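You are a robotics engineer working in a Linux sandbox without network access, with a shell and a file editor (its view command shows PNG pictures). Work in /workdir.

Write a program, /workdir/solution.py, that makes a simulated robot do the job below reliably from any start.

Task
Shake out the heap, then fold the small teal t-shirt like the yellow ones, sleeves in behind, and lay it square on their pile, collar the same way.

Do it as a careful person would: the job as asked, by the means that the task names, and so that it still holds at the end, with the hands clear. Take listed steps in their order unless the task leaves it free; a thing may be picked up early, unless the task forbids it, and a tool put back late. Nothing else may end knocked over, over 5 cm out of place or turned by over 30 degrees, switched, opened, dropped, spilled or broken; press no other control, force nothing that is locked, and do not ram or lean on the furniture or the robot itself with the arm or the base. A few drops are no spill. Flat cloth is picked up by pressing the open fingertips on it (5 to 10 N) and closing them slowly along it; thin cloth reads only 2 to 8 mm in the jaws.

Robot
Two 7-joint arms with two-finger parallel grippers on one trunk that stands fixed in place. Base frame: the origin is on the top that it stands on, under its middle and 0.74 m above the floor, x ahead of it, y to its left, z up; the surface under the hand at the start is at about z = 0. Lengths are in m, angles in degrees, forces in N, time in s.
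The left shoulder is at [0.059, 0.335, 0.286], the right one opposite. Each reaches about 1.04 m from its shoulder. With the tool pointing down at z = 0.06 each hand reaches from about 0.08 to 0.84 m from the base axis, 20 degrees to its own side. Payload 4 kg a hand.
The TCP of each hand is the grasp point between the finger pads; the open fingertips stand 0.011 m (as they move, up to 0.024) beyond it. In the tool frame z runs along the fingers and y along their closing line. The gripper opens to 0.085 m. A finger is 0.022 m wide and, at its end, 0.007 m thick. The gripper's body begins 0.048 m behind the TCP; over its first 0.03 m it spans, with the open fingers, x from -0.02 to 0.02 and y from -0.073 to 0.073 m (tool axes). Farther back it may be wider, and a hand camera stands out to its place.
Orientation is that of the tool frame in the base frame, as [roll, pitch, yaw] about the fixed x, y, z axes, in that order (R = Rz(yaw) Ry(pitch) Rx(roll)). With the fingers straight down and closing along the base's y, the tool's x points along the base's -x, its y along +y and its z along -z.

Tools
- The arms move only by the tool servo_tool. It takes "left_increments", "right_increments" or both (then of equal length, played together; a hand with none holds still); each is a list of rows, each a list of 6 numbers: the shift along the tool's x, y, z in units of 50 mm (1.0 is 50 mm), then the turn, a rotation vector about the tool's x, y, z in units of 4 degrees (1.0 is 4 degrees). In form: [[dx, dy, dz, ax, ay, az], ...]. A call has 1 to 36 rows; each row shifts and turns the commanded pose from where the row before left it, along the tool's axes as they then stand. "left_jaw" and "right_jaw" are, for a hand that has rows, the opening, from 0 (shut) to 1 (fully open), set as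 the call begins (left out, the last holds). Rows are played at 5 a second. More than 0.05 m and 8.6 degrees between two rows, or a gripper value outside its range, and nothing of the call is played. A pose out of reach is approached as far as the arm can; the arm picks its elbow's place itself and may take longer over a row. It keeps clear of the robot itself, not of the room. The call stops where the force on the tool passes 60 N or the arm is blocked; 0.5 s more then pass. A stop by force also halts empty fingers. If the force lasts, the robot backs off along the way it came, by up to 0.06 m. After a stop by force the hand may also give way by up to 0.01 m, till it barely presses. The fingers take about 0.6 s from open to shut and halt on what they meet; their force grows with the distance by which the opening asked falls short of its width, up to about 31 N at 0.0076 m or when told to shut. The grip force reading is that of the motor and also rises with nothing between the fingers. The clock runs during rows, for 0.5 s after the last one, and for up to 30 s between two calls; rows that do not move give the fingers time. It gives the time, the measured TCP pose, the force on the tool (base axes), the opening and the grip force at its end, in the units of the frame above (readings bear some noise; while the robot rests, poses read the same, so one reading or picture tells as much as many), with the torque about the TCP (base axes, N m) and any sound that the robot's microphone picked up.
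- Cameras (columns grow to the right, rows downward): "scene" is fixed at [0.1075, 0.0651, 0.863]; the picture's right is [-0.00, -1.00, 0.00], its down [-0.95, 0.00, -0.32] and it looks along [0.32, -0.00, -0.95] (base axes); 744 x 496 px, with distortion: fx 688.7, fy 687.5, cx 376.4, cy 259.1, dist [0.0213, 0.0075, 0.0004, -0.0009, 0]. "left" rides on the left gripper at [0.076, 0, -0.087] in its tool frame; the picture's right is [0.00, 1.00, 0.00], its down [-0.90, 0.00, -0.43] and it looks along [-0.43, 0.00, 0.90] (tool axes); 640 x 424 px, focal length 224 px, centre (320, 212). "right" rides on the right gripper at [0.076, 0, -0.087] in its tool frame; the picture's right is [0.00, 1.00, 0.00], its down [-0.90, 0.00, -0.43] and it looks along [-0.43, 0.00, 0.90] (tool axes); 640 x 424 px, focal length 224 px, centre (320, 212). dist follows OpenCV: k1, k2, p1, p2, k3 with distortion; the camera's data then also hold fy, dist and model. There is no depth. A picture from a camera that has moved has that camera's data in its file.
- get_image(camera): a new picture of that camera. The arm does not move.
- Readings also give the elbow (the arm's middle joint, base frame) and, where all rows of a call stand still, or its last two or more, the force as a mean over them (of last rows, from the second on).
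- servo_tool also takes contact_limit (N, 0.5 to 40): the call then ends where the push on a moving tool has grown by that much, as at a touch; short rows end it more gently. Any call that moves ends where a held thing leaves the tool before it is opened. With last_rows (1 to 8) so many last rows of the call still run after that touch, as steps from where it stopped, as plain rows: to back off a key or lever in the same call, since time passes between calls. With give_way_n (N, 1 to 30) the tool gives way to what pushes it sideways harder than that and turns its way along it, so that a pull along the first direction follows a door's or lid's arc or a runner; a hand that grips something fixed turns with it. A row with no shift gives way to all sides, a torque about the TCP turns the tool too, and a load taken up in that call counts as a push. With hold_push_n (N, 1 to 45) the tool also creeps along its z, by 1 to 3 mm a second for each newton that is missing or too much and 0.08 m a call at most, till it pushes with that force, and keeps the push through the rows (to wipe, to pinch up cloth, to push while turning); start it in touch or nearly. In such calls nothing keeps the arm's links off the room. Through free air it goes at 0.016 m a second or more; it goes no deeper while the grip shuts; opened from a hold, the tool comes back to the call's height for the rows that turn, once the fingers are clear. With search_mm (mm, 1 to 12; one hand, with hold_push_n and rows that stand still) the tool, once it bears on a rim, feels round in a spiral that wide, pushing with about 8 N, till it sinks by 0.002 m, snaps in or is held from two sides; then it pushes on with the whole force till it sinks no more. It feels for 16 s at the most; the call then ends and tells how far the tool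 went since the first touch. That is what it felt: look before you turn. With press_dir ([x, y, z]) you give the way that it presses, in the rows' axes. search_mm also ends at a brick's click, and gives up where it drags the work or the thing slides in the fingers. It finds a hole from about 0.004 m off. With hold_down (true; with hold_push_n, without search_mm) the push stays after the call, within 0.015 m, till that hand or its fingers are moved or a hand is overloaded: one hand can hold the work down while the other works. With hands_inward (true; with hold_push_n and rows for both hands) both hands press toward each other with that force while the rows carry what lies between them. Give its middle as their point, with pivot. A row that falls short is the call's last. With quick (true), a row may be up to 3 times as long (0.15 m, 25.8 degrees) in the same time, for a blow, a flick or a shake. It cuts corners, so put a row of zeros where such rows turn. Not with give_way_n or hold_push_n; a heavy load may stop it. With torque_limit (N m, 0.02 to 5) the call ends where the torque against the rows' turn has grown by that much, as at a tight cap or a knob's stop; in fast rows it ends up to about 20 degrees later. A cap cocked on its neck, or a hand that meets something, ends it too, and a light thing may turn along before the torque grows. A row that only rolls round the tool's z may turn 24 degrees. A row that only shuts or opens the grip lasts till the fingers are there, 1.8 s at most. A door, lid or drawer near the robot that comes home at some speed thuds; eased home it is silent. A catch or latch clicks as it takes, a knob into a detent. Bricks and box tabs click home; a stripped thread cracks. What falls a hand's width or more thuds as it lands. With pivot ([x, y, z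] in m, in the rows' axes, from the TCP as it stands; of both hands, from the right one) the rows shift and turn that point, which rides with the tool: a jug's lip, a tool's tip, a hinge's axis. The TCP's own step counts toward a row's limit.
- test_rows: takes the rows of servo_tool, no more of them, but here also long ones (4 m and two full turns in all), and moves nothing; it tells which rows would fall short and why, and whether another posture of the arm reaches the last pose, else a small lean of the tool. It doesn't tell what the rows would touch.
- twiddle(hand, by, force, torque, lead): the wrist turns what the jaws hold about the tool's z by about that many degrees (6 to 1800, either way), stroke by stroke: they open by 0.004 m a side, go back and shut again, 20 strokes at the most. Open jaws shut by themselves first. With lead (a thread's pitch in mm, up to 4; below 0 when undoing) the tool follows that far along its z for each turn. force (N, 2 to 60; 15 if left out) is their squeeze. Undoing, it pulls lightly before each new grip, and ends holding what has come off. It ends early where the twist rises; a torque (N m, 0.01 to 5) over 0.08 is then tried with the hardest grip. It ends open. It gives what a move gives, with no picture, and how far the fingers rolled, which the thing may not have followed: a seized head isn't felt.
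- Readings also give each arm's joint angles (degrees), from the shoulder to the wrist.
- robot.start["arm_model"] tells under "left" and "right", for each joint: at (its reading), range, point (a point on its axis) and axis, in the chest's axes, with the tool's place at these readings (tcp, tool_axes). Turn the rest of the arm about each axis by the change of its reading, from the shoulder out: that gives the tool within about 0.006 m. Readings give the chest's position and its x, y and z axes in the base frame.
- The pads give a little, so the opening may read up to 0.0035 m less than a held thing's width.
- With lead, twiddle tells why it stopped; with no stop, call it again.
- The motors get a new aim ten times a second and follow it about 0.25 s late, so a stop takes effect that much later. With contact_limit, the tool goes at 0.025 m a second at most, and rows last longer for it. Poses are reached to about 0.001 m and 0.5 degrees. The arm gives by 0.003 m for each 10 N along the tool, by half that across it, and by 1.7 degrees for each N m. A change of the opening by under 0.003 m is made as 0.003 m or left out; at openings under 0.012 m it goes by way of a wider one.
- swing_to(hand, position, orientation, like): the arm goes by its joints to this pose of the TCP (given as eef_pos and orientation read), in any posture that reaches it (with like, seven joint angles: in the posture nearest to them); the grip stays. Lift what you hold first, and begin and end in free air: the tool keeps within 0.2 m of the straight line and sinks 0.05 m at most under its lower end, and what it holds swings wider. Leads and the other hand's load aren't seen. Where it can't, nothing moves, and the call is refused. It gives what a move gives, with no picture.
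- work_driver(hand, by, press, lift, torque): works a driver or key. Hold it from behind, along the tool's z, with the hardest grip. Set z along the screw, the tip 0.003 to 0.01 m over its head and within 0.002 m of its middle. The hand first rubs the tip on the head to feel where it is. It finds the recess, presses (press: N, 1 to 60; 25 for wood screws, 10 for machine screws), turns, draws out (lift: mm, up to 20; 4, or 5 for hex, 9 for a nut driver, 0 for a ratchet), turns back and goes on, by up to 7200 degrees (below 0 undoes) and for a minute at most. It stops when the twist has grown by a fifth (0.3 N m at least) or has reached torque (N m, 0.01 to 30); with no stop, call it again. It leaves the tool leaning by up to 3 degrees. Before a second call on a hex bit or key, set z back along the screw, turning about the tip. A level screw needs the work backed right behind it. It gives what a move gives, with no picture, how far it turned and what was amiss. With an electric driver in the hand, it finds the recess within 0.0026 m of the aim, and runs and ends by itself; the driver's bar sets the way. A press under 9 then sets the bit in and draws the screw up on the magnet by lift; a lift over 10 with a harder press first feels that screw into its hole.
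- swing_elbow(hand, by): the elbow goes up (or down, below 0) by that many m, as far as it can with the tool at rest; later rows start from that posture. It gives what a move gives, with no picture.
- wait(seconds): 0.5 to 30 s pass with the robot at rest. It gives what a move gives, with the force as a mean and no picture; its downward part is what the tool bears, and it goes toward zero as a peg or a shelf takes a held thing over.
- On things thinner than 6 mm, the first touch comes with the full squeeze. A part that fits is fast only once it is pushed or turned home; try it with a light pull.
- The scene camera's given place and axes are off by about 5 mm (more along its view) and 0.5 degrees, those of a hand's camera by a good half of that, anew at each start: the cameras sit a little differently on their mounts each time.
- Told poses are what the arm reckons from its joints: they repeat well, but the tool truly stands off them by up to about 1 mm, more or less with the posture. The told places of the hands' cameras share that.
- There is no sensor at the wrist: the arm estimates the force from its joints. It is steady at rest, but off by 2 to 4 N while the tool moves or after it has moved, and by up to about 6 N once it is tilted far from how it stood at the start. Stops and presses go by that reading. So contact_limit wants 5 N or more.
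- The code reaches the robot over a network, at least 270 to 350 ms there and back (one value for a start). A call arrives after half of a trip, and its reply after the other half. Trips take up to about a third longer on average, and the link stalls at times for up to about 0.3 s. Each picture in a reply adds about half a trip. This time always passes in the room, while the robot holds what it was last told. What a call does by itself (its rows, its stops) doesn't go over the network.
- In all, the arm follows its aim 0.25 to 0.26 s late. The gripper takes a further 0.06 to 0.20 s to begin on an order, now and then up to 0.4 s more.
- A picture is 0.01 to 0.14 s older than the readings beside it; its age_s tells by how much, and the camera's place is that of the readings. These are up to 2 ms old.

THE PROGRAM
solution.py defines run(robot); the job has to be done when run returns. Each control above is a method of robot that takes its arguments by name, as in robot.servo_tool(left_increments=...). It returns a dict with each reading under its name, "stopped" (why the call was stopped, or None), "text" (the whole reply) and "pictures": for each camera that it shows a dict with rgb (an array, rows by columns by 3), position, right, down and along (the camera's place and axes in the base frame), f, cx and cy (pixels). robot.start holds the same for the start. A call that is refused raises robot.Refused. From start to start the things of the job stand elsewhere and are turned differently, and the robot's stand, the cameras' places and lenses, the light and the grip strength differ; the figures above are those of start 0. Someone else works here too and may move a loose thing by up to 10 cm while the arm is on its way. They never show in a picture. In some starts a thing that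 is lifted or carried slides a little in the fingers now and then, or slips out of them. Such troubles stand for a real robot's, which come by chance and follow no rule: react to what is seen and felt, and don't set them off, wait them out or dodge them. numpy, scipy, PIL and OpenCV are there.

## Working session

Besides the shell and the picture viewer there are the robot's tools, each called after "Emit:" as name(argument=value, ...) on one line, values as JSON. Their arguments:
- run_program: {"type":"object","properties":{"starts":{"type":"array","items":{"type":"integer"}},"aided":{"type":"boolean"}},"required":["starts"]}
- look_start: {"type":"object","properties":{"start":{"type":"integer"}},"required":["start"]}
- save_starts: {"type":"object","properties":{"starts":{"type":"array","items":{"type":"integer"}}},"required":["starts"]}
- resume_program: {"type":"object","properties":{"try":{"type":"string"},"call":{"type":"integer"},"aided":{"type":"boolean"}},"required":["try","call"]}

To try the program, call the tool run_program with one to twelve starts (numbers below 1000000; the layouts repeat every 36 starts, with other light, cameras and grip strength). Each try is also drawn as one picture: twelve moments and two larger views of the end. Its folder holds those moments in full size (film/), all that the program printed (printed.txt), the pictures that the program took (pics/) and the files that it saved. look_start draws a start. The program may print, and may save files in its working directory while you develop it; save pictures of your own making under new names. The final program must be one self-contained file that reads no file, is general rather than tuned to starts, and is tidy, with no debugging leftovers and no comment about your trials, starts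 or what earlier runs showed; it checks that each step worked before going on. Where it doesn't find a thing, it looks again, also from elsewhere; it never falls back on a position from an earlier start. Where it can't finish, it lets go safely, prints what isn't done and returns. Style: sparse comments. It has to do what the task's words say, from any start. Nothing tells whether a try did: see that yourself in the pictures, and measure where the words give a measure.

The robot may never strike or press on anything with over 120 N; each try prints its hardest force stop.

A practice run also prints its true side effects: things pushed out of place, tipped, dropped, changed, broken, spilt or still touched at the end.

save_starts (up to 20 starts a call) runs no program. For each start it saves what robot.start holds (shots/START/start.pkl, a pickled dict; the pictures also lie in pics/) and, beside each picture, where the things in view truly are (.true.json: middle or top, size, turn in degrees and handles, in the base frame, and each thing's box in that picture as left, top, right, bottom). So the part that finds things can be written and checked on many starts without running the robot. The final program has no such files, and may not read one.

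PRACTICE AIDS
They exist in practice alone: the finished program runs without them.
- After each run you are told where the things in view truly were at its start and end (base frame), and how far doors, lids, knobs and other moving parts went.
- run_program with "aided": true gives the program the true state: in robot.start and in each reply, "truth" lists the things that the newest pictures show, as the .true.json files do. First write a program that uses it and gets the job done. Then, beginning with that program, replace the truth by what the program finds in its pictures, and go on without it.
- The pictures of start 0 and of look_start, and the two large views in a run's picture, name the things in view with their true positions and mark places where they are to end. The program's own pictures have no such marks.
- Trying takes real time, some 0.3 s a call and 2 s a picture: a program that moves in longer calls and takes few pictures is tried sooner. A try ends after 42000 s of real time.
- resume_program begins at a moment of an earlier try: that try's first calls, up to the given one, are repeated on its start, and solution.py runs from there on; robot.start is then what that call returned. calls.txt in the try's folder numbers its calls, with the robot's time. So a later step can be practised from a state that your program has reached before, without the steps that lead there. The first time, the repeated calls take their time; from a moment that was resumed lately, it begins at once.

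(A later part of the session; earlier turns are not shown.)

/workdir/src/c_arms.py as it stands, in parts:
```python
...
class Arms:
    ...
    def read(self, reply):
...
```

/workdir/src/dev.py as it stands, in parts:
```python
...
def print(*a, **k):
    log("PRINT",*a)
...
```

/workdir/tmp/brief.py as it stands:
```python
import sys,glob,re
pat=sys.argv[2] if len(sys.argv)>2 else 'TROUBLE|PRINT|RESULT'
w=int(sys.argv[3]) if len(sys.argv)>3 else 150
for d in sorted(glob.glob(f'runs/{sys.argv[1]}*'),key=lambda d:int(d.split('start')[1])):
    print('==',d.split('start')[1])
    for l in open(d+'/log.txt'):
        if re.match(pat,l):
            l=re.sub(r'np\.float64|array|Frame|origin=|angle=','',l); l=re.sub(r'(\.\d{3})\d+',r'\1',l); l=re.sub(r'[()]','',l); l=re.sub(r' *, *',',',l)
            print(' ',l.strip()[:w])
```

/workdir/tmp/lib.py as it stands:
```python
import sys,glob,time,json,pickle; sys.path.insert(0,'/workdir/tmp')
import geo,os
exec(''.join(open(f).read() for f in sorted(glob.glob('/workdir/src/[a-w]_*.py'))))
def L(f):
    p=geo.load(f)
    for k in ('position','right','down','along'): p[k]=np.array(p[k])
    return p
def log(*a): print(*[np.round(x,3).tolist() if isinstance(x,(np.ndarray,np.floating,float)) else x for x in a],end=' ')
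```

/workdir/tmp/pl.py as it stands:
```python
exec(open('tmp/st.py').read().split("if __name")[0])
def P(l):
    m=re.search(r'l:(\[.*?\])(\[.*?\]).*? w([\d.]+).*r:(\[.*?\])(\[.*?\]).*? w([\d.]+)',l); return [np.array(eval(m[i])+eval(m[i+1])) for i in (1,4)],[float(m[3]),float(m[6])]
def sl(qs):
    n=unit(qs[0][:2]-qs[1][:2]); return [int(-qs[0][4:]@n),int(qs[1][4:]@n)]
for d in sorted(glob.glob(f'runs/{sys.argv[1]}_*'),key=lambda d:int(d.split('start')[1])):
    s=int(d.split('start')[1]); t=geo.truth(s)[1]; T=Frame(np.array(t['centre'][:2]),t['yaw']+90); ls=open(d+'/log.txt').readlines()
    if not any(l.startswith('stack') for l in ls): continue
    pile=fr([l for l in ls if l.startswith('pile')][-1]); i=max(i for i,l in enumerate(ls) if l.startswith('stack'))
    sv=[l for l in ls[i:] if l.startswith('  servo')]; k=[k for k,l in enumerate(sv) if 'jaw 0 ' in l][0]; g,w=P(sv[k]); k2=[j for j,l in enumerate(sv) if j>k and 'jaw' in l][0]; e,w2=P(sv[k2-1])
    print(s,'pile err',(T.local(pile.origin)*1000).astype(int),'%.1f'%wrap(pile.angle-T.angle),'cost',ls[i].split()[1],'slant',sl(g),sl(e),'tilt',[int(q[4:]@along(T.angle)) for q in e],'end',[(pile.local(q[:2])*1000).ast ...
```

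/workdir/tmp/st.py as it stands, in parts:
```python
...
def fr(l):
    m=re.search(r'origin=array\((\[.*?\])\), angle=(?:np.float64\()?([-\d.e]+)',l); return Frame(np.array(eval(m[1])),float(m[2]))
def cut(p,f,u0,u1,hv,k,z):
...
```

```bash
cd /workdir && python tmp/brief.py 019 'TROUBLE|RESULT|PRINT|stack' 260; ls shots/0 shots/0/pics; python tmp/pl.py 019
```

```text
== 73
  TROUBLE the cloth is not in the fingers
  stack 11.043 'right','left' 0.224 0.069
  RESULT [-0.128,-0.113] [0.115,0.112] 0.048 True 0.011,0.041,0.041 [-0.007,0.02] 0.012
== 74
  stack 3.03 'left','right' 0.212 0.069
  RESULT [-0.118,-0.107] [0.109,0.089] 0.04 True 0.002,0.012,0.009 [-0.003,-0.007] -4.265
== 75
  stack 3.293 'left','right' 0.218 0.071
  RESULT [-0.112,-0.112] [0.107,0.095] 0.04 True 0.004,0.016,0.016 [0.0,-0.011] -2.941
== 76
  stack 10.757 'left','right' 0.228 0.069
  RESULT [-0.119,-0.09] [0.121,0.11] 0.043 True 0.006,0.013,0.011 [0.005,0.012] 3.286
== 77
  stack 4.842 'left','right' 0.214 0.074
  RESULT [-0.117,-0.111] [0.114,0.097] 0.043 True 0.006,0.026,0.023 [-0.001,-0.015] -6.146
== 78
  stack 7.697 'left','right' 0.212 0.069
  RESULT [-0.117,-0.102] [0.101,0.111] 0.041 True 0.005,0.027,0.025 [-0.005,-0.008] -0.242
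== 79
  stack 7.582 'left','right' 0.213 0.067
  RESULT [-0.11,-0.097] [0.126,0.106] 0.042 True 0.005,0.018,0.016 [0.01,-0.002] -0.936
== 80
  stack 5.866 'left','right' 0.216 0.071
  RESULT [-0.112,-0.09] [0.116,0.094] 0.039 True 0.002,0.013,0.011 [0.004,0.002] -0.154
== 81
  stack 2.123 'left','right' 0.215 0.074
  RESULT [-0.112,-0.109] [0.111,0.101] 0.042 True 0.005,0.025,0.025 [0.002,-0.014] -2.576
== 82
  stack 4.147 'left','right' 0.222 0.071
  RESULT [-0.115,-0.1] [0.124,0.106] 0.045 True 0.008,0.023,0.020 [0.001,-0.005] -4.002
== 83
  stack 8.1 'left','right' 0.216 0.073
  RESULT [-0.106,-0.088] [0.117,0.096] 0.039 True 0.002,0.013,0.009 [0.007,0.004] 0.782
== 84
  TROUBLE the cloth is not in the fingers
  TROUBLE the cloth is not in the fingers
  stack 3.724 'left','right' 0.209 0.071
  RESULT [-0.118,-0.1] [0.121,0.095] 0.042 True 0.004,0.016,0.014 [0.005,-0.002] -2.854
shots/0:
pics
start.pkl

shots/0/pics:
000_left.json
000_left.png
000_left.true.json
000_right.json
000_right.png
000_right.true.json
000_scene.json
000_scene.png
000_scene.true.json
73 pile err [5 3] 1.0 cost 11.043 slant [19, 10] [20, 10] tilt [-15, -28] end [[-91, 69], [-91, -70]] [0.0054, 0.0068] [0.0048, 0.0061]
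74 pile err [ 0 -1] 0.5 cost 3.03 slant [20, 10] [20, 10] tilt [7, 20] end [[-84, -71], [-83, 68]] [0.0076, 0.0065] [0.0073, 0.0065]
75 pile err [ 5 -4] 1.3 cost 3.293 slant [19, 10] [20, 9] tilt [-4, 20] end [[-88, -71], [-87, 70]] [0.0059, 0.0067] [0.0056, 0.0063]
76 pile err [2 3] 1.5 cost 10.757 slant [9, 19] [10, 40] tilt [19, -3] end [[-91, -68], [-91, 68]] [0.0053, 0.0056] [0.0046, 0.0049]
77 pile err [ 3 -2] 0.5 cost 4.842 slant [0, 30] [0, 29] tilt [7, 20] end [[-85, -71], [-86, 74]] [0.0069, 0.0043] [0.006, 0.0041]
78 pile err [-2 -2] 1.5 cost 7.697 slant [9, 29] [9, 29] tilt [7, -3] end [[-85, -68], [-85, 69]] [0.0068, 0.0065] [0.0065, 0.0048]
79 pile err [ 2 -2] 1.5 cost 7.582 slant [18, 10] [19, 10] tilt [19, 20] end [[-84, -67], [-84, 67]] [0.0064, 0.0056] [0.0052, 0.0044]
80 pile err [4 0] 0.9 cost 5.866 slant [19, 0] [19, 10] tilt [19, 19] end [[-87, -69], [-86, 72]] [0.0072, 0.0072] [0.0065, 0.0068]
81 pile err [ 5 -3] 1.3 cost 2.123 slant [19, 10] [20, 9] tilt [8, 20] end [[-85, -74], [-84, 73]] [0.0055, 0.0043] [0.0055, 0.0043]
82 pile err [1 2] 1.5 cost 4.147 slant [19, 10] [20, 9] tilt [19, 8] end [[-89, -73], [-89, 71]] [0.0067, 0.0056] [0.006, 0.0053]
83 pile err [4 1] 0.9 cost 8.1 slant [19, 0] [20, 0] tilt [19, 20] end [[-85, -74], [-86, 72]] [0.0058, 0.0064] [0.0048, 0.0061]
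84 pile err [ 3 -3] 0.9 cost 3.724 slant [19, 9] [19, 10] tilt [7, 20] end [[-81, -71], [-82, 70]] [0.0068, 0.0065] [0.0065, 0.0061]
```

View /workdir/runs/019_start76/film.png

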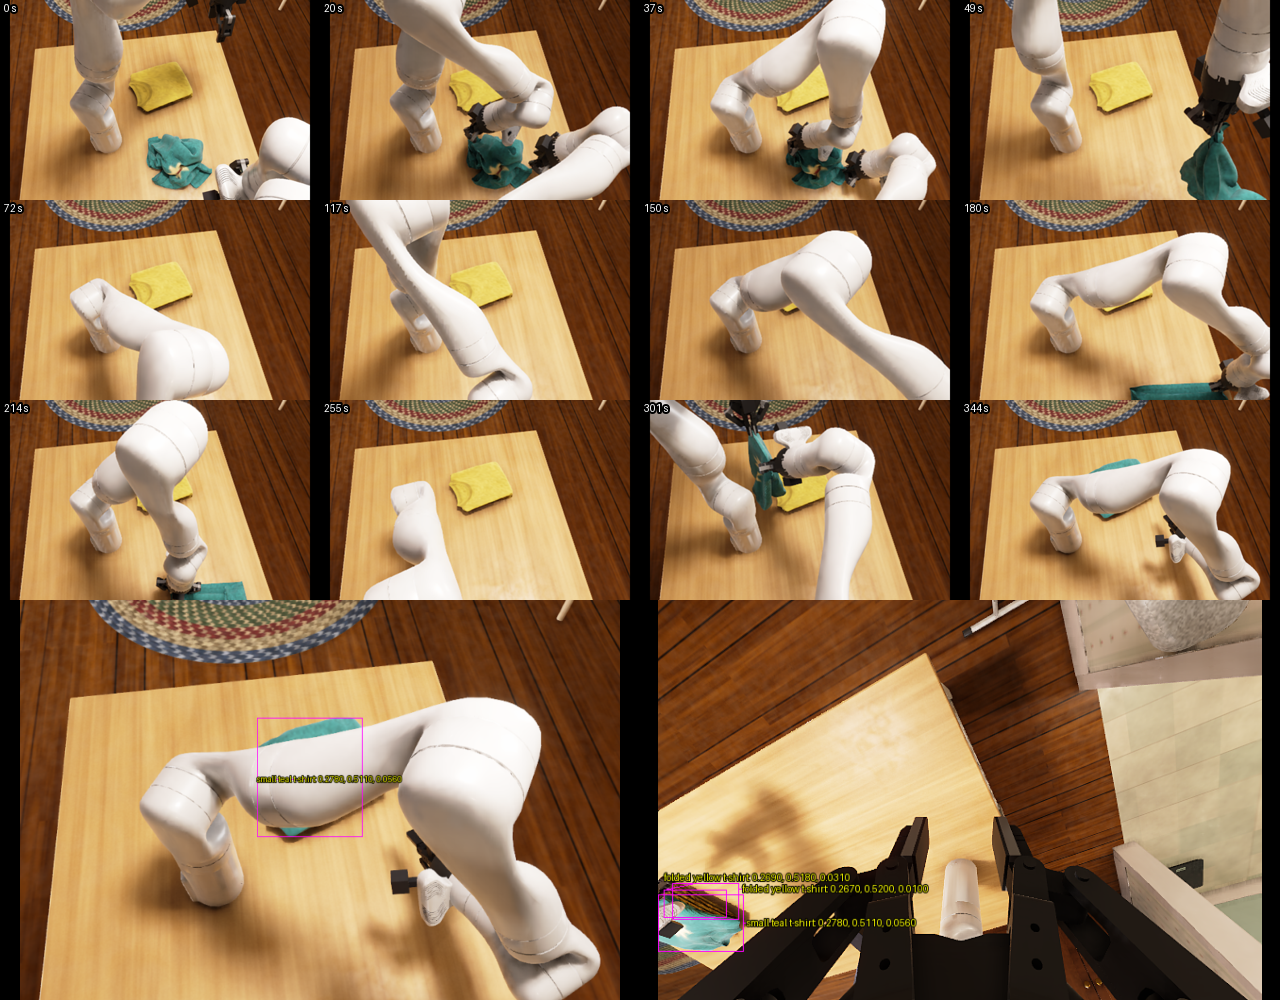

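```bash
cd /workdir && python tmp/brief.py 019 '^side|^stage' 220 | sed 's/Match(//; s/np.float64//g; s/frame=Frame.*angle=([-0-9.]*))//' | cut -c1-200; cat tmp/brief.py tmp/st.py
```

```text
== 73
  side 1 0.010,0.145 0.33 0.194 0.003
  stage 1 Matchmean=0.004,worst=0.013,overhang=0.005,frame=[ 0.577,-0.039],115.268 [0.075,0.089,0.09,0.09] [0.149,0.155,0.194,0.157]
  side -1 0.012,0.138 0.34 0.211 0.004
  stage 2 Matchmean=0.006,worst=0.023,overhang=0.021,frame=[ 0.597,-0.033],118.165 [0.085,0.093,0.091,0.089] [0.088,0.106,0.11,0.115]
  stage 3 Matchmean=0.006,worst=0.024,overhang=0.021,frame=[ 0.592,-0.050],115.444 [0.0,0.088,0.091,0.091] [0.0,0.113,0.113,0.112]
== 74
  side 1 0.012,0.146 0.305 0.224 0.006
  stage 1 Matchmean=0.004,worst=0.015,overhang=0.010,frame=[0.216,0.066],316.096 [0.083,0.087,0.089,0.088] [0.148,0.15,0.212,0.155]
  side -1 0.020,0.137 0.31 0.207 0.008
  stage 2 Matchmean=0.002,worst=0.014,overhang=0.003,frame=[0.204,0.058],319.004 [0.084,0.086,0.084,0.083] [0.085,0.086,0.088,0.083]
  stage 3 Matchmean=0.003,worst=0.010,overhang=0.003,frame=[0.200,0.071],316.715 [0.0,0.089,0.087,0.087] [0.0,0.09,0.087,0.086]
== 75
  side 1 0.010,0.146 0.335 0.191 -0.001
  stage 1 Matchmean=0.002,worst=0.010,overhang=0.013,frame=[0.228,0.087 ],312.391 [0.079,0.087,0.088,0.09] [0.157,0.158,0.199,0.175]
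  side -1 0.016,0.145 0.35 0.195 0.0
  stage 2 Matchmean=0.002,worst=0.009,overhang=0.007,frame=[0.215,0.077],313.063 [0.081,0.09,0.088,0.089] [0.083,0.088,0.089,0.089]
  stage 3 Matchmean=0.002,worst=0.010,overhang=0.005,frame=[0.206,0.076],314.723 [0.0,0.091,0.089,0.09] [0.0,0.092,0.092,0.089]
== 76
  side 1 0.021,0.143 0.325 0.215 0.007
  stage 1 Matchmean=0.002,worst=0.008,overhang=0.010,frame=[0.407,0.128],265.005 [0.081,0.087,0.088,0.091] [0.151,0.155,0.19,0.162]
  side -1 0.017,0.138 0.35 0.21 0.004
  stage 2 Matchmean=0.002,worst=0.009,overhang=0.008,frame=[0.398,0.130],265.585 [0.082,0.09,0.091,0.091] [0.083,0.091,0.096,0.093]
  stage 3 Matchmean=0.003,worst=0.010,overhang=0.008,frame=[0.399,0.146],266.337 [0.0,0.089,0.094,0.093] [0.0,0.092,0.095,0.091]
== 77
  side 1 0.023,0.145 0.325 0.223 0.006
  stage 1 Matchmean=0.003,worst=0.017,overhang=0.006,frame=[ 0.131,-0.255],47.278 [0.075,0.088,0.088,0.082] [0.158,0.156,0.182,0.173]
  side -1 0.016,0.148 0.35 0.197 0.003
  stage 2 Matchmean=0.004,worst=0.012,overhang=0.012,frame=[ 0.138,-0.270],47.054 [0.08,0.1,0.102,0.097] [0.085,0.091,0.092,0.096]
  stage 3 Matchmean=0.004,worst=0.017,overhang=0.007,frame=[ 0.117,-0.263],44.210 [0.0,0.094,0.098,0.089] [0.0,0.096,0.091,0.091]
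== 78
  side 1 0.013,0.147 0.335 0.208 0.002
  stage 1 Matchmean=0.003,worst=0.011,overhang=0.010,frame=[0.329,0.212],278.536 [0.074,0.087,0.09,0.089] [0.159,0.159,0.188,0.174]
  side -1 0.003,0.146 0.35 0.206 0.002
  stage 2 Matchmean=0.003,worst=0.011,overhang=0.009,frame=[0.317,0.210],279.409 [0.078,0.093,0.094,0.092] [0.079,0.091,0.095,0.101]
  stage 3 Matchmean=0.005,worst=0.014,overhang=0.011,frame=[0.304,0.221],280.211 [0.0,0.098,0.096,0.091] [0.0,0.089,0.099,0.102]
== 79
  side 1 0.014,0.143 0.335 0.186 -0.001
  stage 1 Matchmean=0.002,worst=0.012,overhang=0.043,frame=[ 0.316,-0.028],279.348 [0.081,0.089,0.09,0.087] [0.156,0.166,0.243,0.163]
  side -1 0.017,0.144 0.32 0.248 0.006
  stage 2 Matchmean=0.002,worst=0.010,overhang=0.006,frame=[ 0.307,-0.023],280.134 [0.082,0.091,0.092,0.09] [0.085,0.089,0.089,0.092]
  stage 3 Matchmean=0.002,worst=0.011,overhang=0.001,frame=[ 0.299,-0.005 ],280.203 [0.0,0.087,0.09,0.088] [0.0,0.087,0.087,0.087]
== 80
  side 1 0.011,0.142 0.35 0.18 -0.002
  stage 1 Matchmean=0.002,worst=0.011,overhang=0.016,frame=[ 0.347,-0.046],283.769 [0.078,0.09,0.09,0.09] [0.157,0.162,0.198,0.17]
  side -1 0.017,0.147 0.35 0.195 -0.001
  stage 2 Matchmean=0.002,worst=0.008,overhang=0.006,frame=[ 0.334,-0.046],283.922 [0.084,0.094,0.092,0.09] [0.09,0.087,0.09,0.092]
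  stage 3 Matchmean=0.002,worst=0.007,overhang=0.004,frame=[ 0.337,-0.032],283.206 [0.0,0.094,0.09,0.093] [0.0,0.091,0.089,0.089]
== 81
  side 1 0.014,0.15 0.32 0.21 0.001
  stage 1 Matchmean=0.003,worst=0.016,overhang=0.032,frame=[0.201,0.128],317.783 [0.077,0.089,0.089,0.089] [0.155,0.165,0.235,0.175]
  side -1 0.013,0.142 0.31 0.231 0.004
  stage 2 Matchmean=0.003,worst=0.011,overhang=0.009,frame=[0.193,0.124],318.941 [0.081,0.095,0.096,0.095] [0.084,0.092,0.091,0.093]
  stage 3 Matchmean=0.004,worst=0.011,overhang=0.009,frame=[0.177,0.124],319.952 [0.0,0.095,0.096,0.095] [0.0,0.094,0.096,0.095]
== 82
  side 1 0.014,0.147 0.3 0.212 0.004
  stage 1 Matchmean=0.001,worst=0.008,overhang=0.012,frame=[0.306,0.015],294.592 [0.085,0.09,0.09,0.085] [0.157,0.164,0.205,0.165]
  side -1 0.018,0.147 0.34 0.22 0.002
  stage 2 Matchmean=0.002,worst=0.008,overhang=0.006,frame=[0.294,0.023],293.549 [0.081,0.09,0.093,0.095] [0.082,0.089,0.089,0.091]
  stage 3 Matchmean=0.002,worst=0.006,overhang=0.004,frame=[0.289,0.041],294.455 [0.0,0.091,0.091,0.092] [0.0,0.091,0.092,0.091]
== 83
  side 1 0.017,0.147 0.35 0.182 -0.002
  stage 1 Matchmean=0.002,worst=0.008,overhang=0.013,frame=[ 0.290,-0.028],281.856 [0.079,0.088,0.089,0.089] [0.158,0.156,0.198,0.167]
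  side -1 0.017,0.147 0.345 0.193 0.002
  stage 2 Matchmean=0.001,worst=0.008,overhang=0.007,frame=[ 0.277,-0.031],282.362 [0.082,0.089,0.089,0.087] [0.085,0.089,0.089,0.089]
  stage 3 Matchmean=0.002,worst=0.008,overhang=0.003,frame=[ 0.276,-0.018],282.859 [0.0,0.093,0.09,0.09] [0.0,0.093,0.093,0.089]
== 84
  side 1 0.011,0.149 0.305 0.213 0.002
  stage 1 Matchmean=0.005,worst=0.016,overhang=0.010,frame=[0.169,0.187],323.210 [0.08,0.088,0.09,0.083] [0.149,0.152,0.187,0.132]
  side -1 0.019,0.135 0.335 0.187 0.005
  stage 2 Matchmean=0.003,worst=0.013,overhang=0.010,frame=[0.162,0.184],324.389 [0.079,0.088,0.089,0.081] [0.08,0.09,0.086,0.086]
  stage 3 Matchmean=0.004,worst=0.016,overhang=0.004,frame=[0.153,0.193],323.254 [0.0,0.091,0.088,0.083] [0.0,0.094,0.086,0.089]
import sys,glob,re
pat=sys.argv[2] if len(sys.argv)>2 else 'TROUBLE|PRINT|RESULT'
w=int(sys.argv[3]) if len(sys.argv)>3 else 150
for d in sorted(glob.glob(f'runs/{sys.argv[1]}*'),key=lambda d:int(d.split('start')[1])):
    print('==',d.split('start')[1])
    for l in open(d+'/log.txt'):
        if re.match(pat,l):
            l=re.sub(r'np\.float64|array|Frame|origin=|angle=','',l); l=re.sub(r'(\.\d{3})\d+',r'\1',l); l=re.sub(r'[()]','',l); l=re.sub(r' *, *',',',l)
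            print(' ',l.strip()[:w])
exec(open('tmp/lib.py').read())
import re
# st.py run px_per_m kinds(e.g. h2 3 R) starts
def fr(l):
    m=re.search(r'origin=array\((\[.*?\])\), angle=(?:np.float64\()?([-\d.e]+)',l); return Frame(np.array(eval(m[1])),float(m[2]))
def cut(p,f,u0,u1,hv,k,z):
    u,v=np.meshgrid(u1-np.arange(int((u1-u0)*k))/k,hv-np.arange(int(2*hv*k))/k,indexing='ij')
    w=f.world(np.dstack([u,v])); return colours(p,np.dstack([w,0*u+z]))[0].astype(np.uint8)[:,:,::-1].copy()
def tiles(d,k,kinds):
    T=[]; pics=[]; s=d.split('start')[1]; looks=[json.loads(l) for l in open(d+'/looks.jsonl')]
    for l in open(d+'/log.txt'):
        m=re.match(r"  look \w+ \['(.*?)'",l)
        if m: pics.append(m[1]); continue
        if l.startswith('pile'): pile=fr(l)
        kind='h' if l.startswith('hem') else l[6] if l.startswith('stage') else 'R' if l.startswith('RESULT') else None
        if not kind or kind not in kinds: continue
        p=L(d+'/pics/'+pics[-1])
        if kind in 'h01': o=cut(p,fr(l),-.03,.47,.25,k,.005)
        elif kind=='2': o=cut(p,fr(l),-.03,.47,.125,k,.005)
        elif kind=='3': o=cut(p,fr(l),.18,.47,.13,k,.01)
        else:
            ts=[t for x in looks for t in x['truth'] if 'yellow' in t['name'] and t['centre'][2]>.02]
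            if ts: pile=Frame(np.array(ts[-1]['centre'][:2]),ts[-1]['yaw']+90)
            o=cut(p,pile,-.145,.145,.13,k,.05)
            cv2.rectangle(o,(int((.13-.0945)*k),int((.145-.1145)*k)),(int((.13+.0945)*k),int((.145+.1145)*k)),(0,0,255),1)
        cv2.putText(o,f"{s}:{pics[-1][:3]}",(2,11),0,.38,(0,0,0),1); T.append(o)
    return T
def sheet(T,W=1900):
    rows=[[]]
    for t in T:
        if sum(x.shape[1] for x in rows[-1])+t.shape[1]>W: rows.append([])
        rows[-1].append(t)
    W=max(sum(x.shape[1] for x in r) for r in rows); R=[]
    for r in rows:
        h=max(x.shape[0] for x in r); a=np.hstack([np.pad(x,((0,h-x.shape[0]),(0,0),(0,0))) for x in r]); R.append(np.pad(a,((0,0),(0,W-a.shape[1]),(0,0))))
    cv2.imwrite('tmp/a.jpg',np.vstack(R))
if __name__=='__main__':
    ds=[f'runs/{sys.argv[1]}_start{s}' for s in sys.argv[4:]] or sorted(glob.glob(f'runs/{sys.argv[1]}_*'),key=lambda d:int(d.split('start')[1]))
    sheet(sum((tiles(d,float(sys.argv[2]),sys.argv[3]) for d in ds),[]))
```

```bash
cd /workdir && tail -n 2 runs/019_start78/looks.jsonl | head -1 | python -c "
import json,sys
for t in json.loads(sys.stdin.read())['truth']: print(t)"; tail -n 40 runs/019_start78/log.txt | cut -c1-260; grep -v "^  servo\|^  look" runs/019_start84/log.txt | sed 's/np.float64//g' | cut -c1-140
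```

```text
{'name': 'small teal t-shirt', 'centre': [0.318, 0.484, 0.054], 'corners': [[0.221, 0.58, 0.05], [0.234, 0.37, 0.05], [0.419, 0.409, 0.067], [0.405, 0.575, 0.061]], 'top_z': 0.075, 'own_corners': [[0.214, 0.414, 0.053], [0.211, 0.547, 0.046], [0.264, 0.524, 0.061], [0.262, 0.484, 0.059]], 'lies_open': 0.29, 'neck': [0.211, 0.477, 0.044]}
{'name': 'folded yellow t-shirt', 'centre': [0.309, 0.481, 0.031], 'size': [0.189, 0.229, 0.021], 'yaw': 89.0, 'tilt': 0, 'foot_top_z': [0.021, 0.042]}
{'name': 'folded yellow t-shirt', 'centre': [0.31, 0.492, 0.01], 'size': [0.189, 0.229, 0.021], 'yaw': 86.0, 'tilt': 0, 'foot_top_z': [-0.002, 0.022]}
  servo 5 jaw 0.03 t 249.5 real 25  l:[0.443,-0.169,0.055][10,-11,7] F[-1.1,2.6,1.0] w0.0303 g0.0 r:[0.319,-0.192,0.057][189,0,-4] F[-0.5,-0.8,-1.1] w0.0303 g0.1
  servo 2   t 250.7 real 15  l:[0.444,-0.169,0.13][10,-11,7] F[0.4,1.0,0.8] w0.0303 g0.1 r:[0.319,-0.192,0.13][189,0,-4] F[-0.2,0.0,-1.3] w0.0303 g0.0
  servo 16   t 255.6 real 7  l:[0.41,0.491,0.359][25,0,0] F[-1.2,1.7,0.3] w0.0303 g0.1 r:[0.32,-0.147,0.326][36,7,5] F[0.7,-0.2,0.3] w0.0303 g0.1
  look right ['148_right.png'] [([[0.348, -0.213, 0.006], [0.397, -0.197, 0.006], [0.411, -0.124, 0.011], [0.367, -0.13, 0.013]], [0.377, -0.189, 0.002], 0.28, 0.036)]
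stage 3 Match(mean=np.float64(0.005084628614957642), worst=np.float64(0.014881962255084905), overhang=np.float64(0.011063261805887547), frame=Frame(origin=array([0.30429123, 0.22149934]), angle=np.float64(280.21195937439006))) [0.0, 0.098, 0.096, 0.091] [0.0, 
  servo 8   t 259.4 real 2  l:[0.258,0.452,0.296][31,7,5] F[-0.1,2.2,0.4] w0.0303 g0.2 r:[0.404,-0.49,0.361][-25,0,0] F[1.3,-0.6,0.4] w0.0303 g0.1
  look left ['150_left.png'] [([[0.348, -0.213, 0.006], [0.397, -0.197, 0.006], [0.411, -0.124, 0.011], [0.367, -0.13, 0.013]], [0.377, -0.189, 0.002], 0.28, 0.036)]
pile 1.134 0.299 Frame(origin=array([0.31107921, 0.48388981]), angle=np.float64(180.47221633230654))
stack 7.697 ('left', 'right') 0.212 0.069
  servo 8 jaw 0.05 t 264.6 real 3  l:[0.413,0.013,0.134][10,-8,-12] F[0.6,1.7,1.6] w0.0503 g0.1 r:[0.276,-0.011,0.135][10,31,-4] F[-0.4,-0.1,-0.5] w0.0503 g0.0
  elbow left [25.4, 31.1, -10.2, 96.0, -11.1, 53.5, -37.9] [31.1, 30.6, -1.7, 96.2, -16.4, 54.5, -33.2] 0.01
  servo 2   t 268.0 real 1  l:[0.413,0.014,0.061][10,-8,-12] F[0.0,1.9,1.5] w0.0503 g0.2 r:[0.275,-0.011,0.06][11,31,-4] F[0.3,-1.1,-0.5] w0.0503 g0.1
  look left ['155_left.png'] [([[0.348, -0.213, 0.006], [0.397, -0.197, 0.006], [0.411, -0.124, 0.011], [0.367, -0.13, 0.013]], [0.377, -0.189, 0.002], 0.28, 0.036)]
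still there left 0.0
  look right ['156_right.png'] [([[0.348, -0.213, 0.006], [0.397, -0.197, 0.006], [0.411, -0.124, 0.011], [0.367, -0.13, 0.013]], [0.377, -0.189, 0.002], 0.28, 0.036)]
still there right 0.0
  servo 2   t 270.2 real 8  l:[0.412,0.013,0.004][10,-8,-12] F[0.2,2.7,0.7] w0.0503 g0.0 r:[0.276,-0.011,0.004][10,31,-5] F[0.9,0.4,1.6] w0.0503 g0.3
  servo 1 jaw 0 t 276.1 real 139  l:[0.412,0.012,0.007][10,-8,-12] F[-0.1,2.4,4.8] w0.0068 g9.5 r:[0.277,-0.011,0.006][10,31,-5] F[1.8,-1.0,6.1] w0.0065 g22.7
  servo 29   t 283.6 real 125  l:[0.177,0.55,0.297][90,0,-9] F[-1.0,1.8,-0.1] w0.0065 g9.1 r:[0.175,0.412,0.294][91,-18,30] F[0.6,1.3,0.3] w0.0051 g22.8
  elbow left [6.9, -7.6, 66.8, 107.1, 2.5, 84.2, -31.6] [-60.8, -1.4, 5.6, 105.7, -3.3, 84.5, -23.5] 0.007
  elbow right [59.0, 50.6, -33.9, 41.8, 1.3, 66.6, 14.4] [68.5, 47.4, -3.1, 42.1, -26.3, 69.4, 25.3] 0.012
  look left ['166_left.png'] [([[0.184, 0.425, 0.096], [0.186, 0.54, 0.098], [0.172, 0.526, 0.156], [0.17, 0.484, 0.154]], [0.16, 0.484, 0.1], 0.09, 0.319)]
  look right ['167_right.png'] [([[0.184, 0.425, 0.096], [0.186, 0.54, 0.098], [0.172, 0.527, 0.156], [0.17, 0.484, 0.154]], [0.16, 0.484, 0.1], 0.09, 0.319)]
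  look scene ['168_scene.png'] [([[0.184, 0.425, 0.096], [0.186, 0.54, 0.098], [0.172, 0.527, 0.156], [0.17, 0.484, 0.154]], [0.16, 0.484, 0.1], 0.09, 0.319)]
watch 1.652 1.652 0.009
carry 4.836
  servo 21   t 301.8 real 96  l:[0.396,0.553,0.058][91,-8,-10] F[-0.8,1.2,1.0] w0.0065 g9.1 r:[0.397,0.415,0.059][91,4,30] F[-0.6,0.3,2.5] w0.0048 g22.7
  servo 1 jaw 0.024 t 303.8 real 27  l:[0.396,0.553,0.058][91,-8,-10] F[-0.9,1.4,-0.5] w0.0235 g0.0 r:[0.396,0.417,0.058][92,4,30] F[1.1,-0.6,1.0] w0.0241 g0.0
  servo 5 jaw 0.04 t 305.6 real 14  l:[0.426,0.554,0.098][91,-8,-10] F[0.7,3.3,0.2] w0.0405 g0.0 r:[0.427,0.416,0.097][92,4,30] F[-0.3,-0.4,0.1] w0.0401 g0.0
  servo 1   t 306.6 real 1  l:[0.427,0.554,0.13][91,-8,-10] F[-1.7,2.1,0.3] w0.0405 g0.0 r:[0.426,0.416,0.128][92,4,30] F[-0.1,0.3,-0.7] w0.0401 g0.0
  servo 16   t 311.5 real 3  l:[0.258,0.452,0.327][31,7,4] F[0.1,1.6,0.6] w0.0405 g0.0 r:[0.403,-0.489,0.363][-25,0,0] F[0.8,-0.6,0.2] w0.0401 g0.0
  look left ['174_left.png'] [([[0.214, 0.414, 0.053], [0.211, 0.547, 0.046], [0.264, 0.524, 0.061], [0.262, 0.484, 0.059]], [0.211, 0.477, 0.044], 0.29, 0.075)]
RESULT [-0.117, -0.102] [0.101, 0.111] 0.041 True (np.float64(0.005935891887997339), np.float64(0.027232213426795923), np.float64(0.025894332986574307)) [-0.005, -0.008] -0.242
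  servo 16   t 317.0 real 3  l:[0.389,0.285,0.18][-179,-1,62] F[1.2,3.9,3.1] w0.0405 g0.0 r:[0.403,-0.492,0.36][-25,0,0] F[1.1,-0.7,0.5] w0.0401 g0.1
  elbow left [17.9, 54.0, -46.2, 99.1, 52.3, 111.6, 92.0] [44.0, 43.7, -2.2, 100.1, 38.5, 90.8, 113.0] 0.014
  elbow right [11.1, 10.0, 45.0, 83.6, -6.8, 89.2, 8.4] [-23.1, 8.8, 2.7, 82.6, -0.2, 88.6, 0.6] 0.003
  servo 4   t 327.6 real 1  l:[0.39,0.284,0.05][-180,0,62] F[2.3,4.2,0.4] w0.0405 g0.1 r:[0.403,-0.492,0.36][-25,0,0] F[1.1,-0.8,0.2] w0.0401 g0.2
  look left ['182_left.png'] [([[0.214, 0.414, 0.053], [0.211, 0.547, 0.046], [0.264, 0.524, 0.061], [0.262, 0.484, 0.059]], [0.211, 0.477, 0.044], 0.29, 0.075)]
  servo 3   t 329.4 real 1  l:[0.389,0.284,0.13][-180,0,61] F[2.1,2.5,0.9] w0.0405 g0.0 r:[0.403,-0.492,0.36][-25,0,0] F[1.0,-0.9,0.3] w0.0401 g0.0
SIDEVIEW
pile 1.11 0.302 Frame(origin=array([0.45759273, 0.30580965]), angle=(499.91298979471236))
hem 3.713 0.031 Match(mean=(0.0436674286625398), worst=(0.05), overhang=(0.000740590296511558), frame=Frame(origin=array([0.43032926, 0.0424
lift 3.833 ('right', 'left')
still there left 0.0
still there right 0.0
watch 0.783 0.783 0.006
lay_out 7.366 Frame(origin=array([0.12401258, 0.03895356]), angle=-30) ('left', 'right') 0.214
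carry 7.339
hem 0.384 0.095 Match(mean=(0.03318522740487957), worst=(0.05), overhang=(0.0482521024460734), frame=Frame(origin=array([ 0.41767573, -0.138
face 0.262 0.941 0.012
site -1 ('left', 'right') 27.966 Frame(origin=array([0.15179174, 0.23861469]), angle=(-51.88105685425085)) 102.231
site -1 ('right', 'left') 14.478 Frame(origin=array([0.18378637, 0.17337575]), angle=(-36.69302600006643)) 6.249
lift 6.249 ('right', 'left')
still there left 0.0
still there right 0.0
watch 1.513 1.513 0.004
carry 5.484
hem 0.565 0.135 Match(mean=(0.0049400561550086266), worst=(0.012901736029357173), overhang=(0.02413190359064356), frame=Frame(origin=array([
face 0.417 1.0 0.017
site 1 ('left', 'right') 14.478 Frame(origin=array([0.18378637, 0.17337575]), angle=(-36.69302600006643)) 6.71
site 1 ('right', 'left') 27.966 Frame(origin=array([0.15179174, 0.23861469]), angle=(-51.88105685425085)) 72.709
lift 6.71 ('left', 'right')
  elbow right [69.8, 31.1, -10.4, 97.3, -1.5, 65.4, -26.8] [75.2, 30.5, -2.4, 97.6, -5.5, 65.7, -22.7] 0.013
still there left 0.0
still there right 0.0
watch 1.355 1.355 0.004
carry 5.426
hem 0.906 0.13 Match(mean=(0.006816085467986498), worst=(0.02439552768135347), overhang=(0.007895641794756488), frame=Frame(origin=array([0.
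lift 0.985 ('left', 'right')
  elbow left [40.9, 43.5, 37.6, 77.9, -27.1, 67.6, -61.3] [21.1, 40.0, 0.9, 76.8, -0.7, 63.3, -80.7] 0.003
  elbow right [43.2, 21.3, 25.0, 113.5, -11.9, 47.6, 48.9] [26.0, 20.5, 2.4, 113.0, -1.0, 46.5, 37.5] 0.001
still there left 0.0
still there right 0.0
watch 1.674 1.674 0.005
lay_out 7.3 Frame(origin=array([0.14208963, 0.06021641]), angle=-30) ('left', 'right') 0.205
carry 6.577
hem 0.302 0.115 Match(mean=(0.013933290627879291), worst=(0.05), overhang=(0.016812971701008282), frame=Frame(origin=array([ 0.44847885, -0.
face 0.347 0.777 0.042
site -1 ('left', 'right') 27.966 Frame(origin=array([0.15179174, 0.23861469]), angle=(-51.88105685425085)) 133.972
site -1 ('right', 'left') 14.478 Frame(origin=array([0.18378637, 0.17337575]), angle=(-36.69302600006643)) 5.907
lift 5.907 ('right', 'left')
still there left 0.0
still there right 0.0
TROUBLE the cloth is not in the fingers
hem 0.641 0.116 Match(mean=(0.01438150674535485), worst=(0.05), overhang=(0.03208824695604871), frame=Frame(origin=array([ 0.45239379, -0.11
face 0.344 0.765 0.038
site -1 ('left', 'right') 27.966 Frame(origin=array([0.15179174, 0.23861469]), angle=(-51.88105685425085)) 128.342
site -1 ('right', 'left') 14.478 Frame(origin=array([0.18378637, 0.17337575]), angle=(-36.69302600006643)) 5.915
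lift 5.915 ('right', 'left')
still there left 0.0
still there right 0.0
TROUBLE the cloth is not in the fingers
hem 1.485 0.114 Match(mean=(0.025141962526432332), worst=(0.05), overhang=(0.061558384149952475), frame=Frame(origin=array([ 0.53785087, -0.
lift 2.506 ('left', 'right')
still there left 0.0
still there right 0.0
  elbow left [104.4, -17.2, 61.8, 79.9, 10.7, 99.1, 29.9] [16.5, -3.5, 0.3, 78.5, -8.2, 98.8, 52.1] 0.005
watch 1.056 1.056 0.006
lay_out 8.928 Frame(origin=array([ 0.10411128, -0.04338101]), angle=15) ('left', 'right') 0.265
carry 8.316
hem 2.51 0.083 Match(mean=(0.031070674260829444), worst=(0.05), overhang=(0.07166971477170564), frame=Frame(origin=array([0.34278726, 0.0796
lift 4.608 ('right', 'left')
  elbow left [104.9, 23.5, 52.1, 129.4, -30.1, 69.6, -0.6] [64.4, 18.0, -0.6, 128.1, -18.6, 60.8, -21.3] 0.007
  elbow right [18.3, 29.0, -27.7, 102.7, 16.6, 52.5, 96.1] [35.8, 26.1, -2.4, 103.5, 1.4, 50.6, 110.4] 0.012
still there left 0.0
still there right 0.0
watch 0.978 0.978 0.005
lay_out 6.626 Frame(origin=array([0.40754557, 0.18304691]), angle=-120) ('right', 'left') 0.225
carry 7.329
hem 0.468 0.123 Match(mean=(0.01420468636024848), worst=(0.05), overhang=(0.04623369412623478), frame=Frame(origin=array([ 0.26618421, -0.11
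face 0.36 0.639 0.018
site -1 ('left', 'right') 27.966 Frame(origin=array([0.15179174, 0.23861469]), angle=(-51.88105685425085)) 26.412
site -1 ('right', 'left') 14.478 Frame(origin=array([0.18378637, 0.17337575]), angle=(-36.69302600006643)) 6.705
lift 6.705 ('right', 'left')
  elbow left [65.5, 47.1, 26.4, 66.2, -20.3, 71.2, -24.4] [53.0, 45.7, 0.0, 65.4, -0.2, 68.9, -37.3] 0.007
still there left 0.0
still there right 0.0
  elbow right [123.7, -16.1, 61.2, 75.6, 13.1, 102.6, 11.6] [35.1, -3.3, -0.9, 74.1, -5.4, 101.5, 32.5] 0.005
watch 1.395 1.395 0.006
carry 5.476
hem 0.551 0.129 Match(mean=(0.005768513343081053), worst=(0.01811673097552702), overhang=(0.028955489901949585), frame=Frame(origin=array([0
side 1 ((0.011000000000000277), (0.149)) 0.305 0.213 0.002
fold 1.686 ('left', 'right') [0.02, -0.003]
still there left 0.0
still there right 0.062
stage 1 Match(mean=(0.005041237990477415), worst=(0.016962822612920044), overhang=(0.010914653887199312), frame=Frame(origin=array([0.169692
side -1 ((0.019000000000000284), (0.13599999999999998)) 0.335 0.187 0.005
fold 7.699 ('left', 'right') [0.025, 0.051]
  elbow right [42.7, 17.8, 23.7, 119.6, -21.1, 50.8, -48.8] [24.1, 17.3, 0.2, 118.9, -12.8, 48.6, -58.5] 0.006
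still there left 0.0
still there right 0.125
stage 2 Match(mean=(0.0031761893787583487), worst=(0.013439954525467784), overhang=(0.010437638611075802), frame=Frame(origin=array([0.16225
fold 8.501 ('left', 'right') [0.087, 0.088]
  elbow left [17.9, 24.5, 42.0, 135.3, -36.0, 70.2, -1.5] [-13.6, 21.0, 0.8, 134.2, -28.7, 60.8, -17.5] 0.004
  elbow right [66.0, 31.6, -20.7, 96.1, 12.9, 54.9, -37.0] [78.9, 29.8, -1.1, 96.7, 0.4, 53.8, -25.8] 0.009
still there left 0.0
still there right 0.0
stage 3 Match(mean=(0.0043393136440752975), worst=(0.01651496712997806), overhang=(0.004779291823649849), frame=Frame(origin=array([0.153786
pile 1.103 0.3 Frame(origin=array([0.45734801, 0.30595626]), angle=(139.85037525699312))
stack 3.724 ('left', 'right') 0.209 0.071
still there left 0.0
still there right 0.0
  elbow right [54.3, 53.4, -36.9, 29.3, 16.6, 85.7, -22.9] [62.1, 50.6, -1.6, 29.4, -13.9, 86.2, -14.0] 0.009
watch 1.753 1.753 0.003
carry 2.615
RESULT [-0.118, -0.1] [0.121, 0.095] 0.042 True ((0.004927812383267055), (0.016550370529773463), (0.01411021962273338)) [0.005, -0.002] -2.8
  elbow left [63.7, 36.3, -24.7, 128.9, 47.8, 84.1, -86.6] [81.5, 33.3, -0.5, 129.4, 43.6, 74.3, -76.5] 0.008
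SIDEVIEW
```

```bash
cd /workdir && cat > tmp/tc.py <<'E'
import sys,glob,json,numpy as np,re
def rot(v,a):
    a=np.radians(a); return np.array(v)@np.array([[np.cos(a),-np.sin(a)],[np.sin(a),np.cos(a)]])
for d in sorted(sum((glob.glob(f'runs/{r}_*') for r in sys.argv[1:]),[]),key=lambda d:int(d.split('start')[1])):
    looks=[json.loads(l) for l in open(d+'/looks.jsonl')]
    ys=[t for x in looks for t in x['truth'] if 'yellow' in t['name'] and t['centre'][2]>.02]
    ts=[t for x in looks for t in x['truth'] if 'teal' in t['name']]
    if not ys: continue
    y=ys[-1]; t=ts[-1]; o=np.array(y['centre'][:2]); a=y['yaw']+90
    c=np.round(1000*rot(np.array(t['corners'])[:,:2]-o,a)).astype(int)
    c=c[np.argsort(np.arctan2(c[:,1],c[:,0]))]
    f=lambda p:np.round(1000*rot(np.array(p)[...,:2]-o,a)).astype(int).tolist()
    print(d.split('start')[1],'corners',c.tolist(),'ctr',f(t['centre']),'neck',f(t['neck']),'hem',f(t['own_corners'][:2]),'top',t['top_z'],y['size'][:2])
E
python tmp/tc.py 018 019
```

```text
60 corners [[-110, -75], [104, -84], [119, 82], [-110, 84]] ctr [-12, 5] neck [117, 4] hem [[49, 17], [42, -40]] top 0.081 [0.189, 0.229]
61 corners [[-103, -79], [99, -104], [125, 61], [-104, 77]] ctr [-7, -4] neck [118, -17] hem [[68, 14], [60, -38]] top 0.08 [0.189, 0.229]
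62 corners [[-99, -80], [102, -103], [125, 58], [-99, 76]] ctr [-6, -7] neck [118, -9] hem [[64, 9], [57, -33]] top 0.083 [0.189, 0.229]
63 corners [[-103, -90], [112, -72], [90, 108], [-111, 86]] ctr [-13, 3] neck [117, -8] hem [[41, 48], [56, -29]] top 0.08 [0.189, 0.229]
64 corners [[-97, -100], [106, -89], [93, 107], [-106, 71]] ctr [-4, -7] neck [115, 10] hem [[74, 91], [65, -83]] top 0.083 [0.189, 0.229]
65 corners [[-105, -84], [81, -115], [104, 95], [-97, 84]] ctr [-5, -9] neck [117, -3] hem [[76, 25], [63, -103]] top 0.079 [0.189, 0.229]
66 corners [[-101, -83], [103, -91], [104, 76], [-102, 88]] ctr [-13, -3] neck [113, -3] hem [[53, 41], [56, -48]] top 0.083 [0.189, 0.229]
67 corners [[-97, -87], [105, -69], [96, 78], [-109, 84]] ctr [-18, -3] neck [99, 8] hem [[56, 30], [76, -39]] top 0.082 [0.189, 0.229]
68 corners [[-110, -87], [81, -101], [87, 86], [-102, 83]] ctr [-16, -3] neck [94, 7] hem [[82, 26], [77, -62]] top 0.078 [0.189, 0.229]
69 corners [[-100, -96], [97, -112], [118, 62], [-105, 65]] ctr [-10, -13] neck [116, -16] hem [[44, -7], [58, -70]] top 0.084 [0.189, 0.229]
70 corners [[-106, -103], [84, -131], [110, 92], [-83, 86]] ctr [2, -14] neck [122, 0] hem [[104, 80], [68, -86]] top 0.075 [0.189, 0.229]
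71 corners [[-109, -76], [79, -84], [95, 71], [-108, 77]] ctr [-21, 2] neck [88, 23] hem [[77, 18], [69, -28]] top 0.087 [0.189, 0.229]
73 corners [[-105, -92], [118, -70], [89, 104], [-111, 94]] ctr [-16, 3] neck [109, -16] hem [[60, 97], [63, -32]] top 0.083 [0.189, 0.229]
74 corners [[-105, -89], [91, -108], [104, 77], [-103, 88]] ctr [-11, -5] neck [106, -21] hem [[71, 62], [71, -58]] top 0.078 [0.189, 0.229]
75 corners [[-102, -91], [86, -109], [72, 98], [-101, 77]] ctr [-5, -6] neck [101, -22] hem [[83, 57], [92, -51]] top 0.075 [0.189, 0.229]
76 corners [[-95, -78], [116, -78], [106, 107], [-108, 93]] ctr [-7, 9] neck [125, 20] hem [[50, 66], [57, -45]] top 0.079 [0.189, 0.229]
77 corners [[-105, -94], [106, -81], [100, 91], [-96, 84]] ctr [-7, -6] neck [106, -30] hem [[94, 45], [54, -48]] top 0.078 [0.189, 0.229]
78 corners [[-94, -96], [90, -97], [73, 112], [-111, 70]] ctr [-9, -3] neck [98, 6] hem [[94, 69], [99, -64]] top 0.075 [0.189, 0.229]
79 corners [[-93, -86], [107, -87], [113, 96], [-92, 80]] ctr [3, -3] neck [125, -2] hem [[78, 73], [71, -56]] top 0.079 [0.189, 0.229]
80 corners [[-101, -90], [108, -80], [109, 95], [-99, 86]] ctr [-3, 0] neck [119, 8] hem [[76, 52], [77, -46]] top 0.076 [0.189, 0.229]
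81 corners [[-98, -94], [100, -111], [96, 94], [-97, 78]] ctr [-2, -7] neck [109, -13] hem [[83, 84], [84, -39]] top 0.079 [0.189, 0.229]
82 corners [[-102, -88], [106, -81], [108, 102], [-101, 90]] ctr [-5, 3] neck [122, 4] hem [[74, 65], [68, -46]] top 0.08 [0.189, 0.229]
83 corners [[-95, -88], [115, -78], [107, 94], [-97, 92]] ctr [0, 3] neck [117, 4] hem [[91, 50], [94, -40]] top 0.075 [0.189, 0.229]
84 corners [[-99, -86], [92, -92], [113, 89], [-96, 86]] ctr [-7, -1] neck [117, 1] hem [[73, 38], [56, -51]] top 0.08 [0.189, 0.229]
```

```bash
cd /workdir && for s in 73 84; do grep -n -B16 "TROUBLE" runs/019_start$s/log.txt | grep "jaw 0 \|look\|TROUBLE" | cut -c1-250; done; python tmp/brief.py 019 '^lift|^hem' 60 | awk '/==/{printf "\n%s ",$2;next} /hem/{printf "h%s ",$2;next}{printf "L "}'; grep -h "jaw 0 " runs/019_start7[456]/log.txt | sed 's/F\[[^]]*\]//g' | cut -c1-200
```

```text
90-  look left ['094_left.png'] [([[0.659, 0.069, 0.025], [0.41, -0.092, 0.022], [0.245, 0.134, 0.001], [0.569, 0.352, 0.015]], [0.346, 0.323, 0.002], 0.87, 0.033)]
92-  look right ['095_right.png'] [([[0.659, 0.069, 0.025], [0.41, -0.092, 0.022], [0.245, 0.134, 0.001], [0.569, 0.352, 0.015]], [0.346, 0.323, 0.002], 0.87, 0.033)]
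96-  servo 1 jaw 0 t 177.8 real 17  l:[0.674,0.044,0.002][29,0,0] F[-2.2,2.0,6.4] w0.0 g34.9 r:[0.41,-0.101,0.002][29,0,0] F[-0.5,1.3,6.7] w0.0024 g43.8
99:TROUBLE the cloth is not in the fingers
149-  look left ['136_left.png'] [([[0.376, -0.256, -0.001], [0.492, 0.029, 0.01], [0.244, 0.193, 0.015], [0.038, -0.097, 0.004]], [0.173, -0.015, 0.006], 0.78, 0.028)]
151-  look right ['137_right.png'] [([[0.376, -0.256, -0.001], [0.492, 0.029, 0.01], [0.244, 0.193, 0.015], [0.038, -0.097, 0.004]], [0.173, -0.015, 0.006], 0.78, 0.028)]
155-  servo 1 jaw 0 t 227.9 real 19  l:[0.494,0.026,0.001][67,-4,-9] F[-2.0,0.6,6.4] w0.0014 g41.5 r:[0.38,-0.242,-0.004][67,0,0] F[-0.4,-0.3,0.2] w0.0 g32.8
158:TROUBLE the cloth is not in the fingers
169-  look left ['150_left.png'] [([[0.374, -0.251, -0.02], [0.497, 0.025, 0.005], [0.262, 0.197, 0.015], [0.041, -0.108, 0.004]], [0.179, -0.015, 0.006], 0.79, 0.027)]
171-  look right ['151_right.png'] [([[0.374, -0.251, -0.02], [0.497, 0.025, 0.005], [0.262, 0.197, 0.015], [0.041, -0.108, 0.004]], [0.179, -0.015, 0.006], 0.79, 0.027)]
175-  servo 1 jaw 0 t 248.7 real 17  l:[0.496,0.023,0.001][65,-4,-9] F[-0.5,0.6,5.5] w0.0022 g41.9 r:[0.378,-0.235,-0.003][65,0,0] F[-1.1,-0.8,0.8] w0.0 g32.1
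178:TROUBLE the cloth is not in the fingers

73 h3.676 L h0.583 L h0.519 L h0.405 L h0.365 L h0.343 L h0.27 
74 h3.961 L h0.489 L h0.268 
75 h3.631 L h0.853 L h0.234 
76 h3.909 L h0.552 L h0.537 
77 h3.733 L h0.467 L h0.45 
78 h3.71 L h0.462 L h0.654 
79 h3.97 L h0.557 L h0.393 
80 h3.811 L h1.13 L h0.472 
81 h3.828 L h0.449 L h0.214 
82 h3.752 L h0.512 L h0.281 
83 h3.845 L h0.563 L h0.219 
84 h3.713 L h0.384 L h0.565 L h0.906 L h0.302 L h0.641 L h1.485 L h2.51 L h0.468 L h0.551   servo 1 jaw 0 t 34.1 real 49  l:[0.342,0.054,0.005][-86,0,0]  w0.0041 g33.9 r:[0.358,-0.157,0.002][-85,-2,20]  w0.0024 g33.9
  servo 1 jaw 0 t 116.2 real 16  l:[0.122,-0.131,0.001][-22,0,0]  w0.0027 g33.0 r:[0.39,-0.242,0.001][157,0,0]  w0.0019 g34.1
  servo 1 jaw 0 t 162.0 real 87  l:[0.326,0.153,0.001][-29,0,0]  w0.0043 g8.2 r:[0.588,0.006,0.0][-30,-9,5]  w0.0035 g33.4
  servo 1 jaw 0 t 188.8 real 88  l:[0.136,-0.048,0.001][-55,0,0]  w0.0024 g7.4 r:[0.304,-0.289,0.002][-55,-11,16]  w0.0041 g33.3
  servo 1 jaw 0 t 214.8 real 96  l:[0.261,0.101,0.002][48,-20,-23]  w0.0065 g8.4 r:[0.169,-0.001,0.003][49,0,0]  w0.0035 g34.2
  servo 1 jaw 0 t 242.5 real 27  l:[0.413,-0.034,0.006][47,-6,-22]  w0.0076 g33.8 r:[0.317,-0.134,0.01][47,20,-5]  w0.0065 g33.8
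  servo 1 jaw 0 t 33.5 real 44  l:[0.324,0.066,0.005][-91,0,0]  w0.0044 g26.4 r:[0.322,-0.156,0.001][-90,0,0]  w0.0022 g26.9
  servo 1 jaw 0 t 120.4 real 74  l:[0.138,-0.046,0.002][-33,0,0]  w0.0037 g7.1 r:[0.375,-0.199,0.001][146,0,0]  w0.003 g27.0
  servo 1 jaw 0 t 162.9 real 81  l:[0.34,0.169,0.002][-41,0,0]  w0.003 g26.7 r:[0.586,-0.043,0.001][-41,-7,6]  w0.0048 g7.8
  servo 1 jaw 0 t 187.7 real 17  l:[0.132,-0.022,0.001][-54,-9,12]  w0.0022 g27.0 r:[0.33,-0.294,0.001][-54,-5,8]  w0.0037 g26.8
  servo 1 jaw 0 t 216.1 real 25  l:[0.271,0.114,0.002][43,-22,-20]  w0.0041 g26.9 r:[0.175,0.025,0.004][43,0,0]  w0.0044 g27.1
  servo 1 jaw 0 t 243.9 real 42  l:[0.417,-0.034,0.008][45,-7,-21]  w0.0059 g26.7 r:[0.315,-0.133,0.009][45,20,-6]  w0.0067 g16.0
  servo 1 jaw 0 t 36.5 real 123  l:[0.207,0.3,0.003][-37,-23,18]  w0.0035 g31.8 r:[0.379,0.171,0.001][-37,-16,12]  w0.0032 g5.9
  servo 1 jaw 0 t 130.5 real 80  l:[0.23,0.026,0.002][-36,0,0]  w0.0038 g8.3 r:[0.461,-0.14,0.001][144,0,0]  w0.0024 g32.1
  servo 1 jaw 0 t 180.4 real 15  l:[0.538,0.093,0.002][-84,0,0]  w0.0028 g32.0 r:[0.576,-0.214,0.001][97,0,0]  w0.0018 g32.1
  servo 1 jaw 0 t 220.8 real 79  l:[0.268,0.123,0.002][75,0,0]  w0.0024 g8.0 r:[0.18,-0.203,0.002][75,-8,-29]  w0.0035 g11.6
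  servo 1 jaw 0 t 250.9 real 26  l:[0.332,0.122,0.004][-185,0,0]  w0.0024 g32.3 r:[0.467,0.113,0.001][-5,-9,1]  w0.0032 g31.9
  servo 1 jaw 0 t 286.0 real 29  l:[0.455,-0.073,0.009][-4,-11,-17]  w0.0053 g31.9 r:[0.317,-0.063,0.007][-4,19,-11]  w0.0056 g31.8
```

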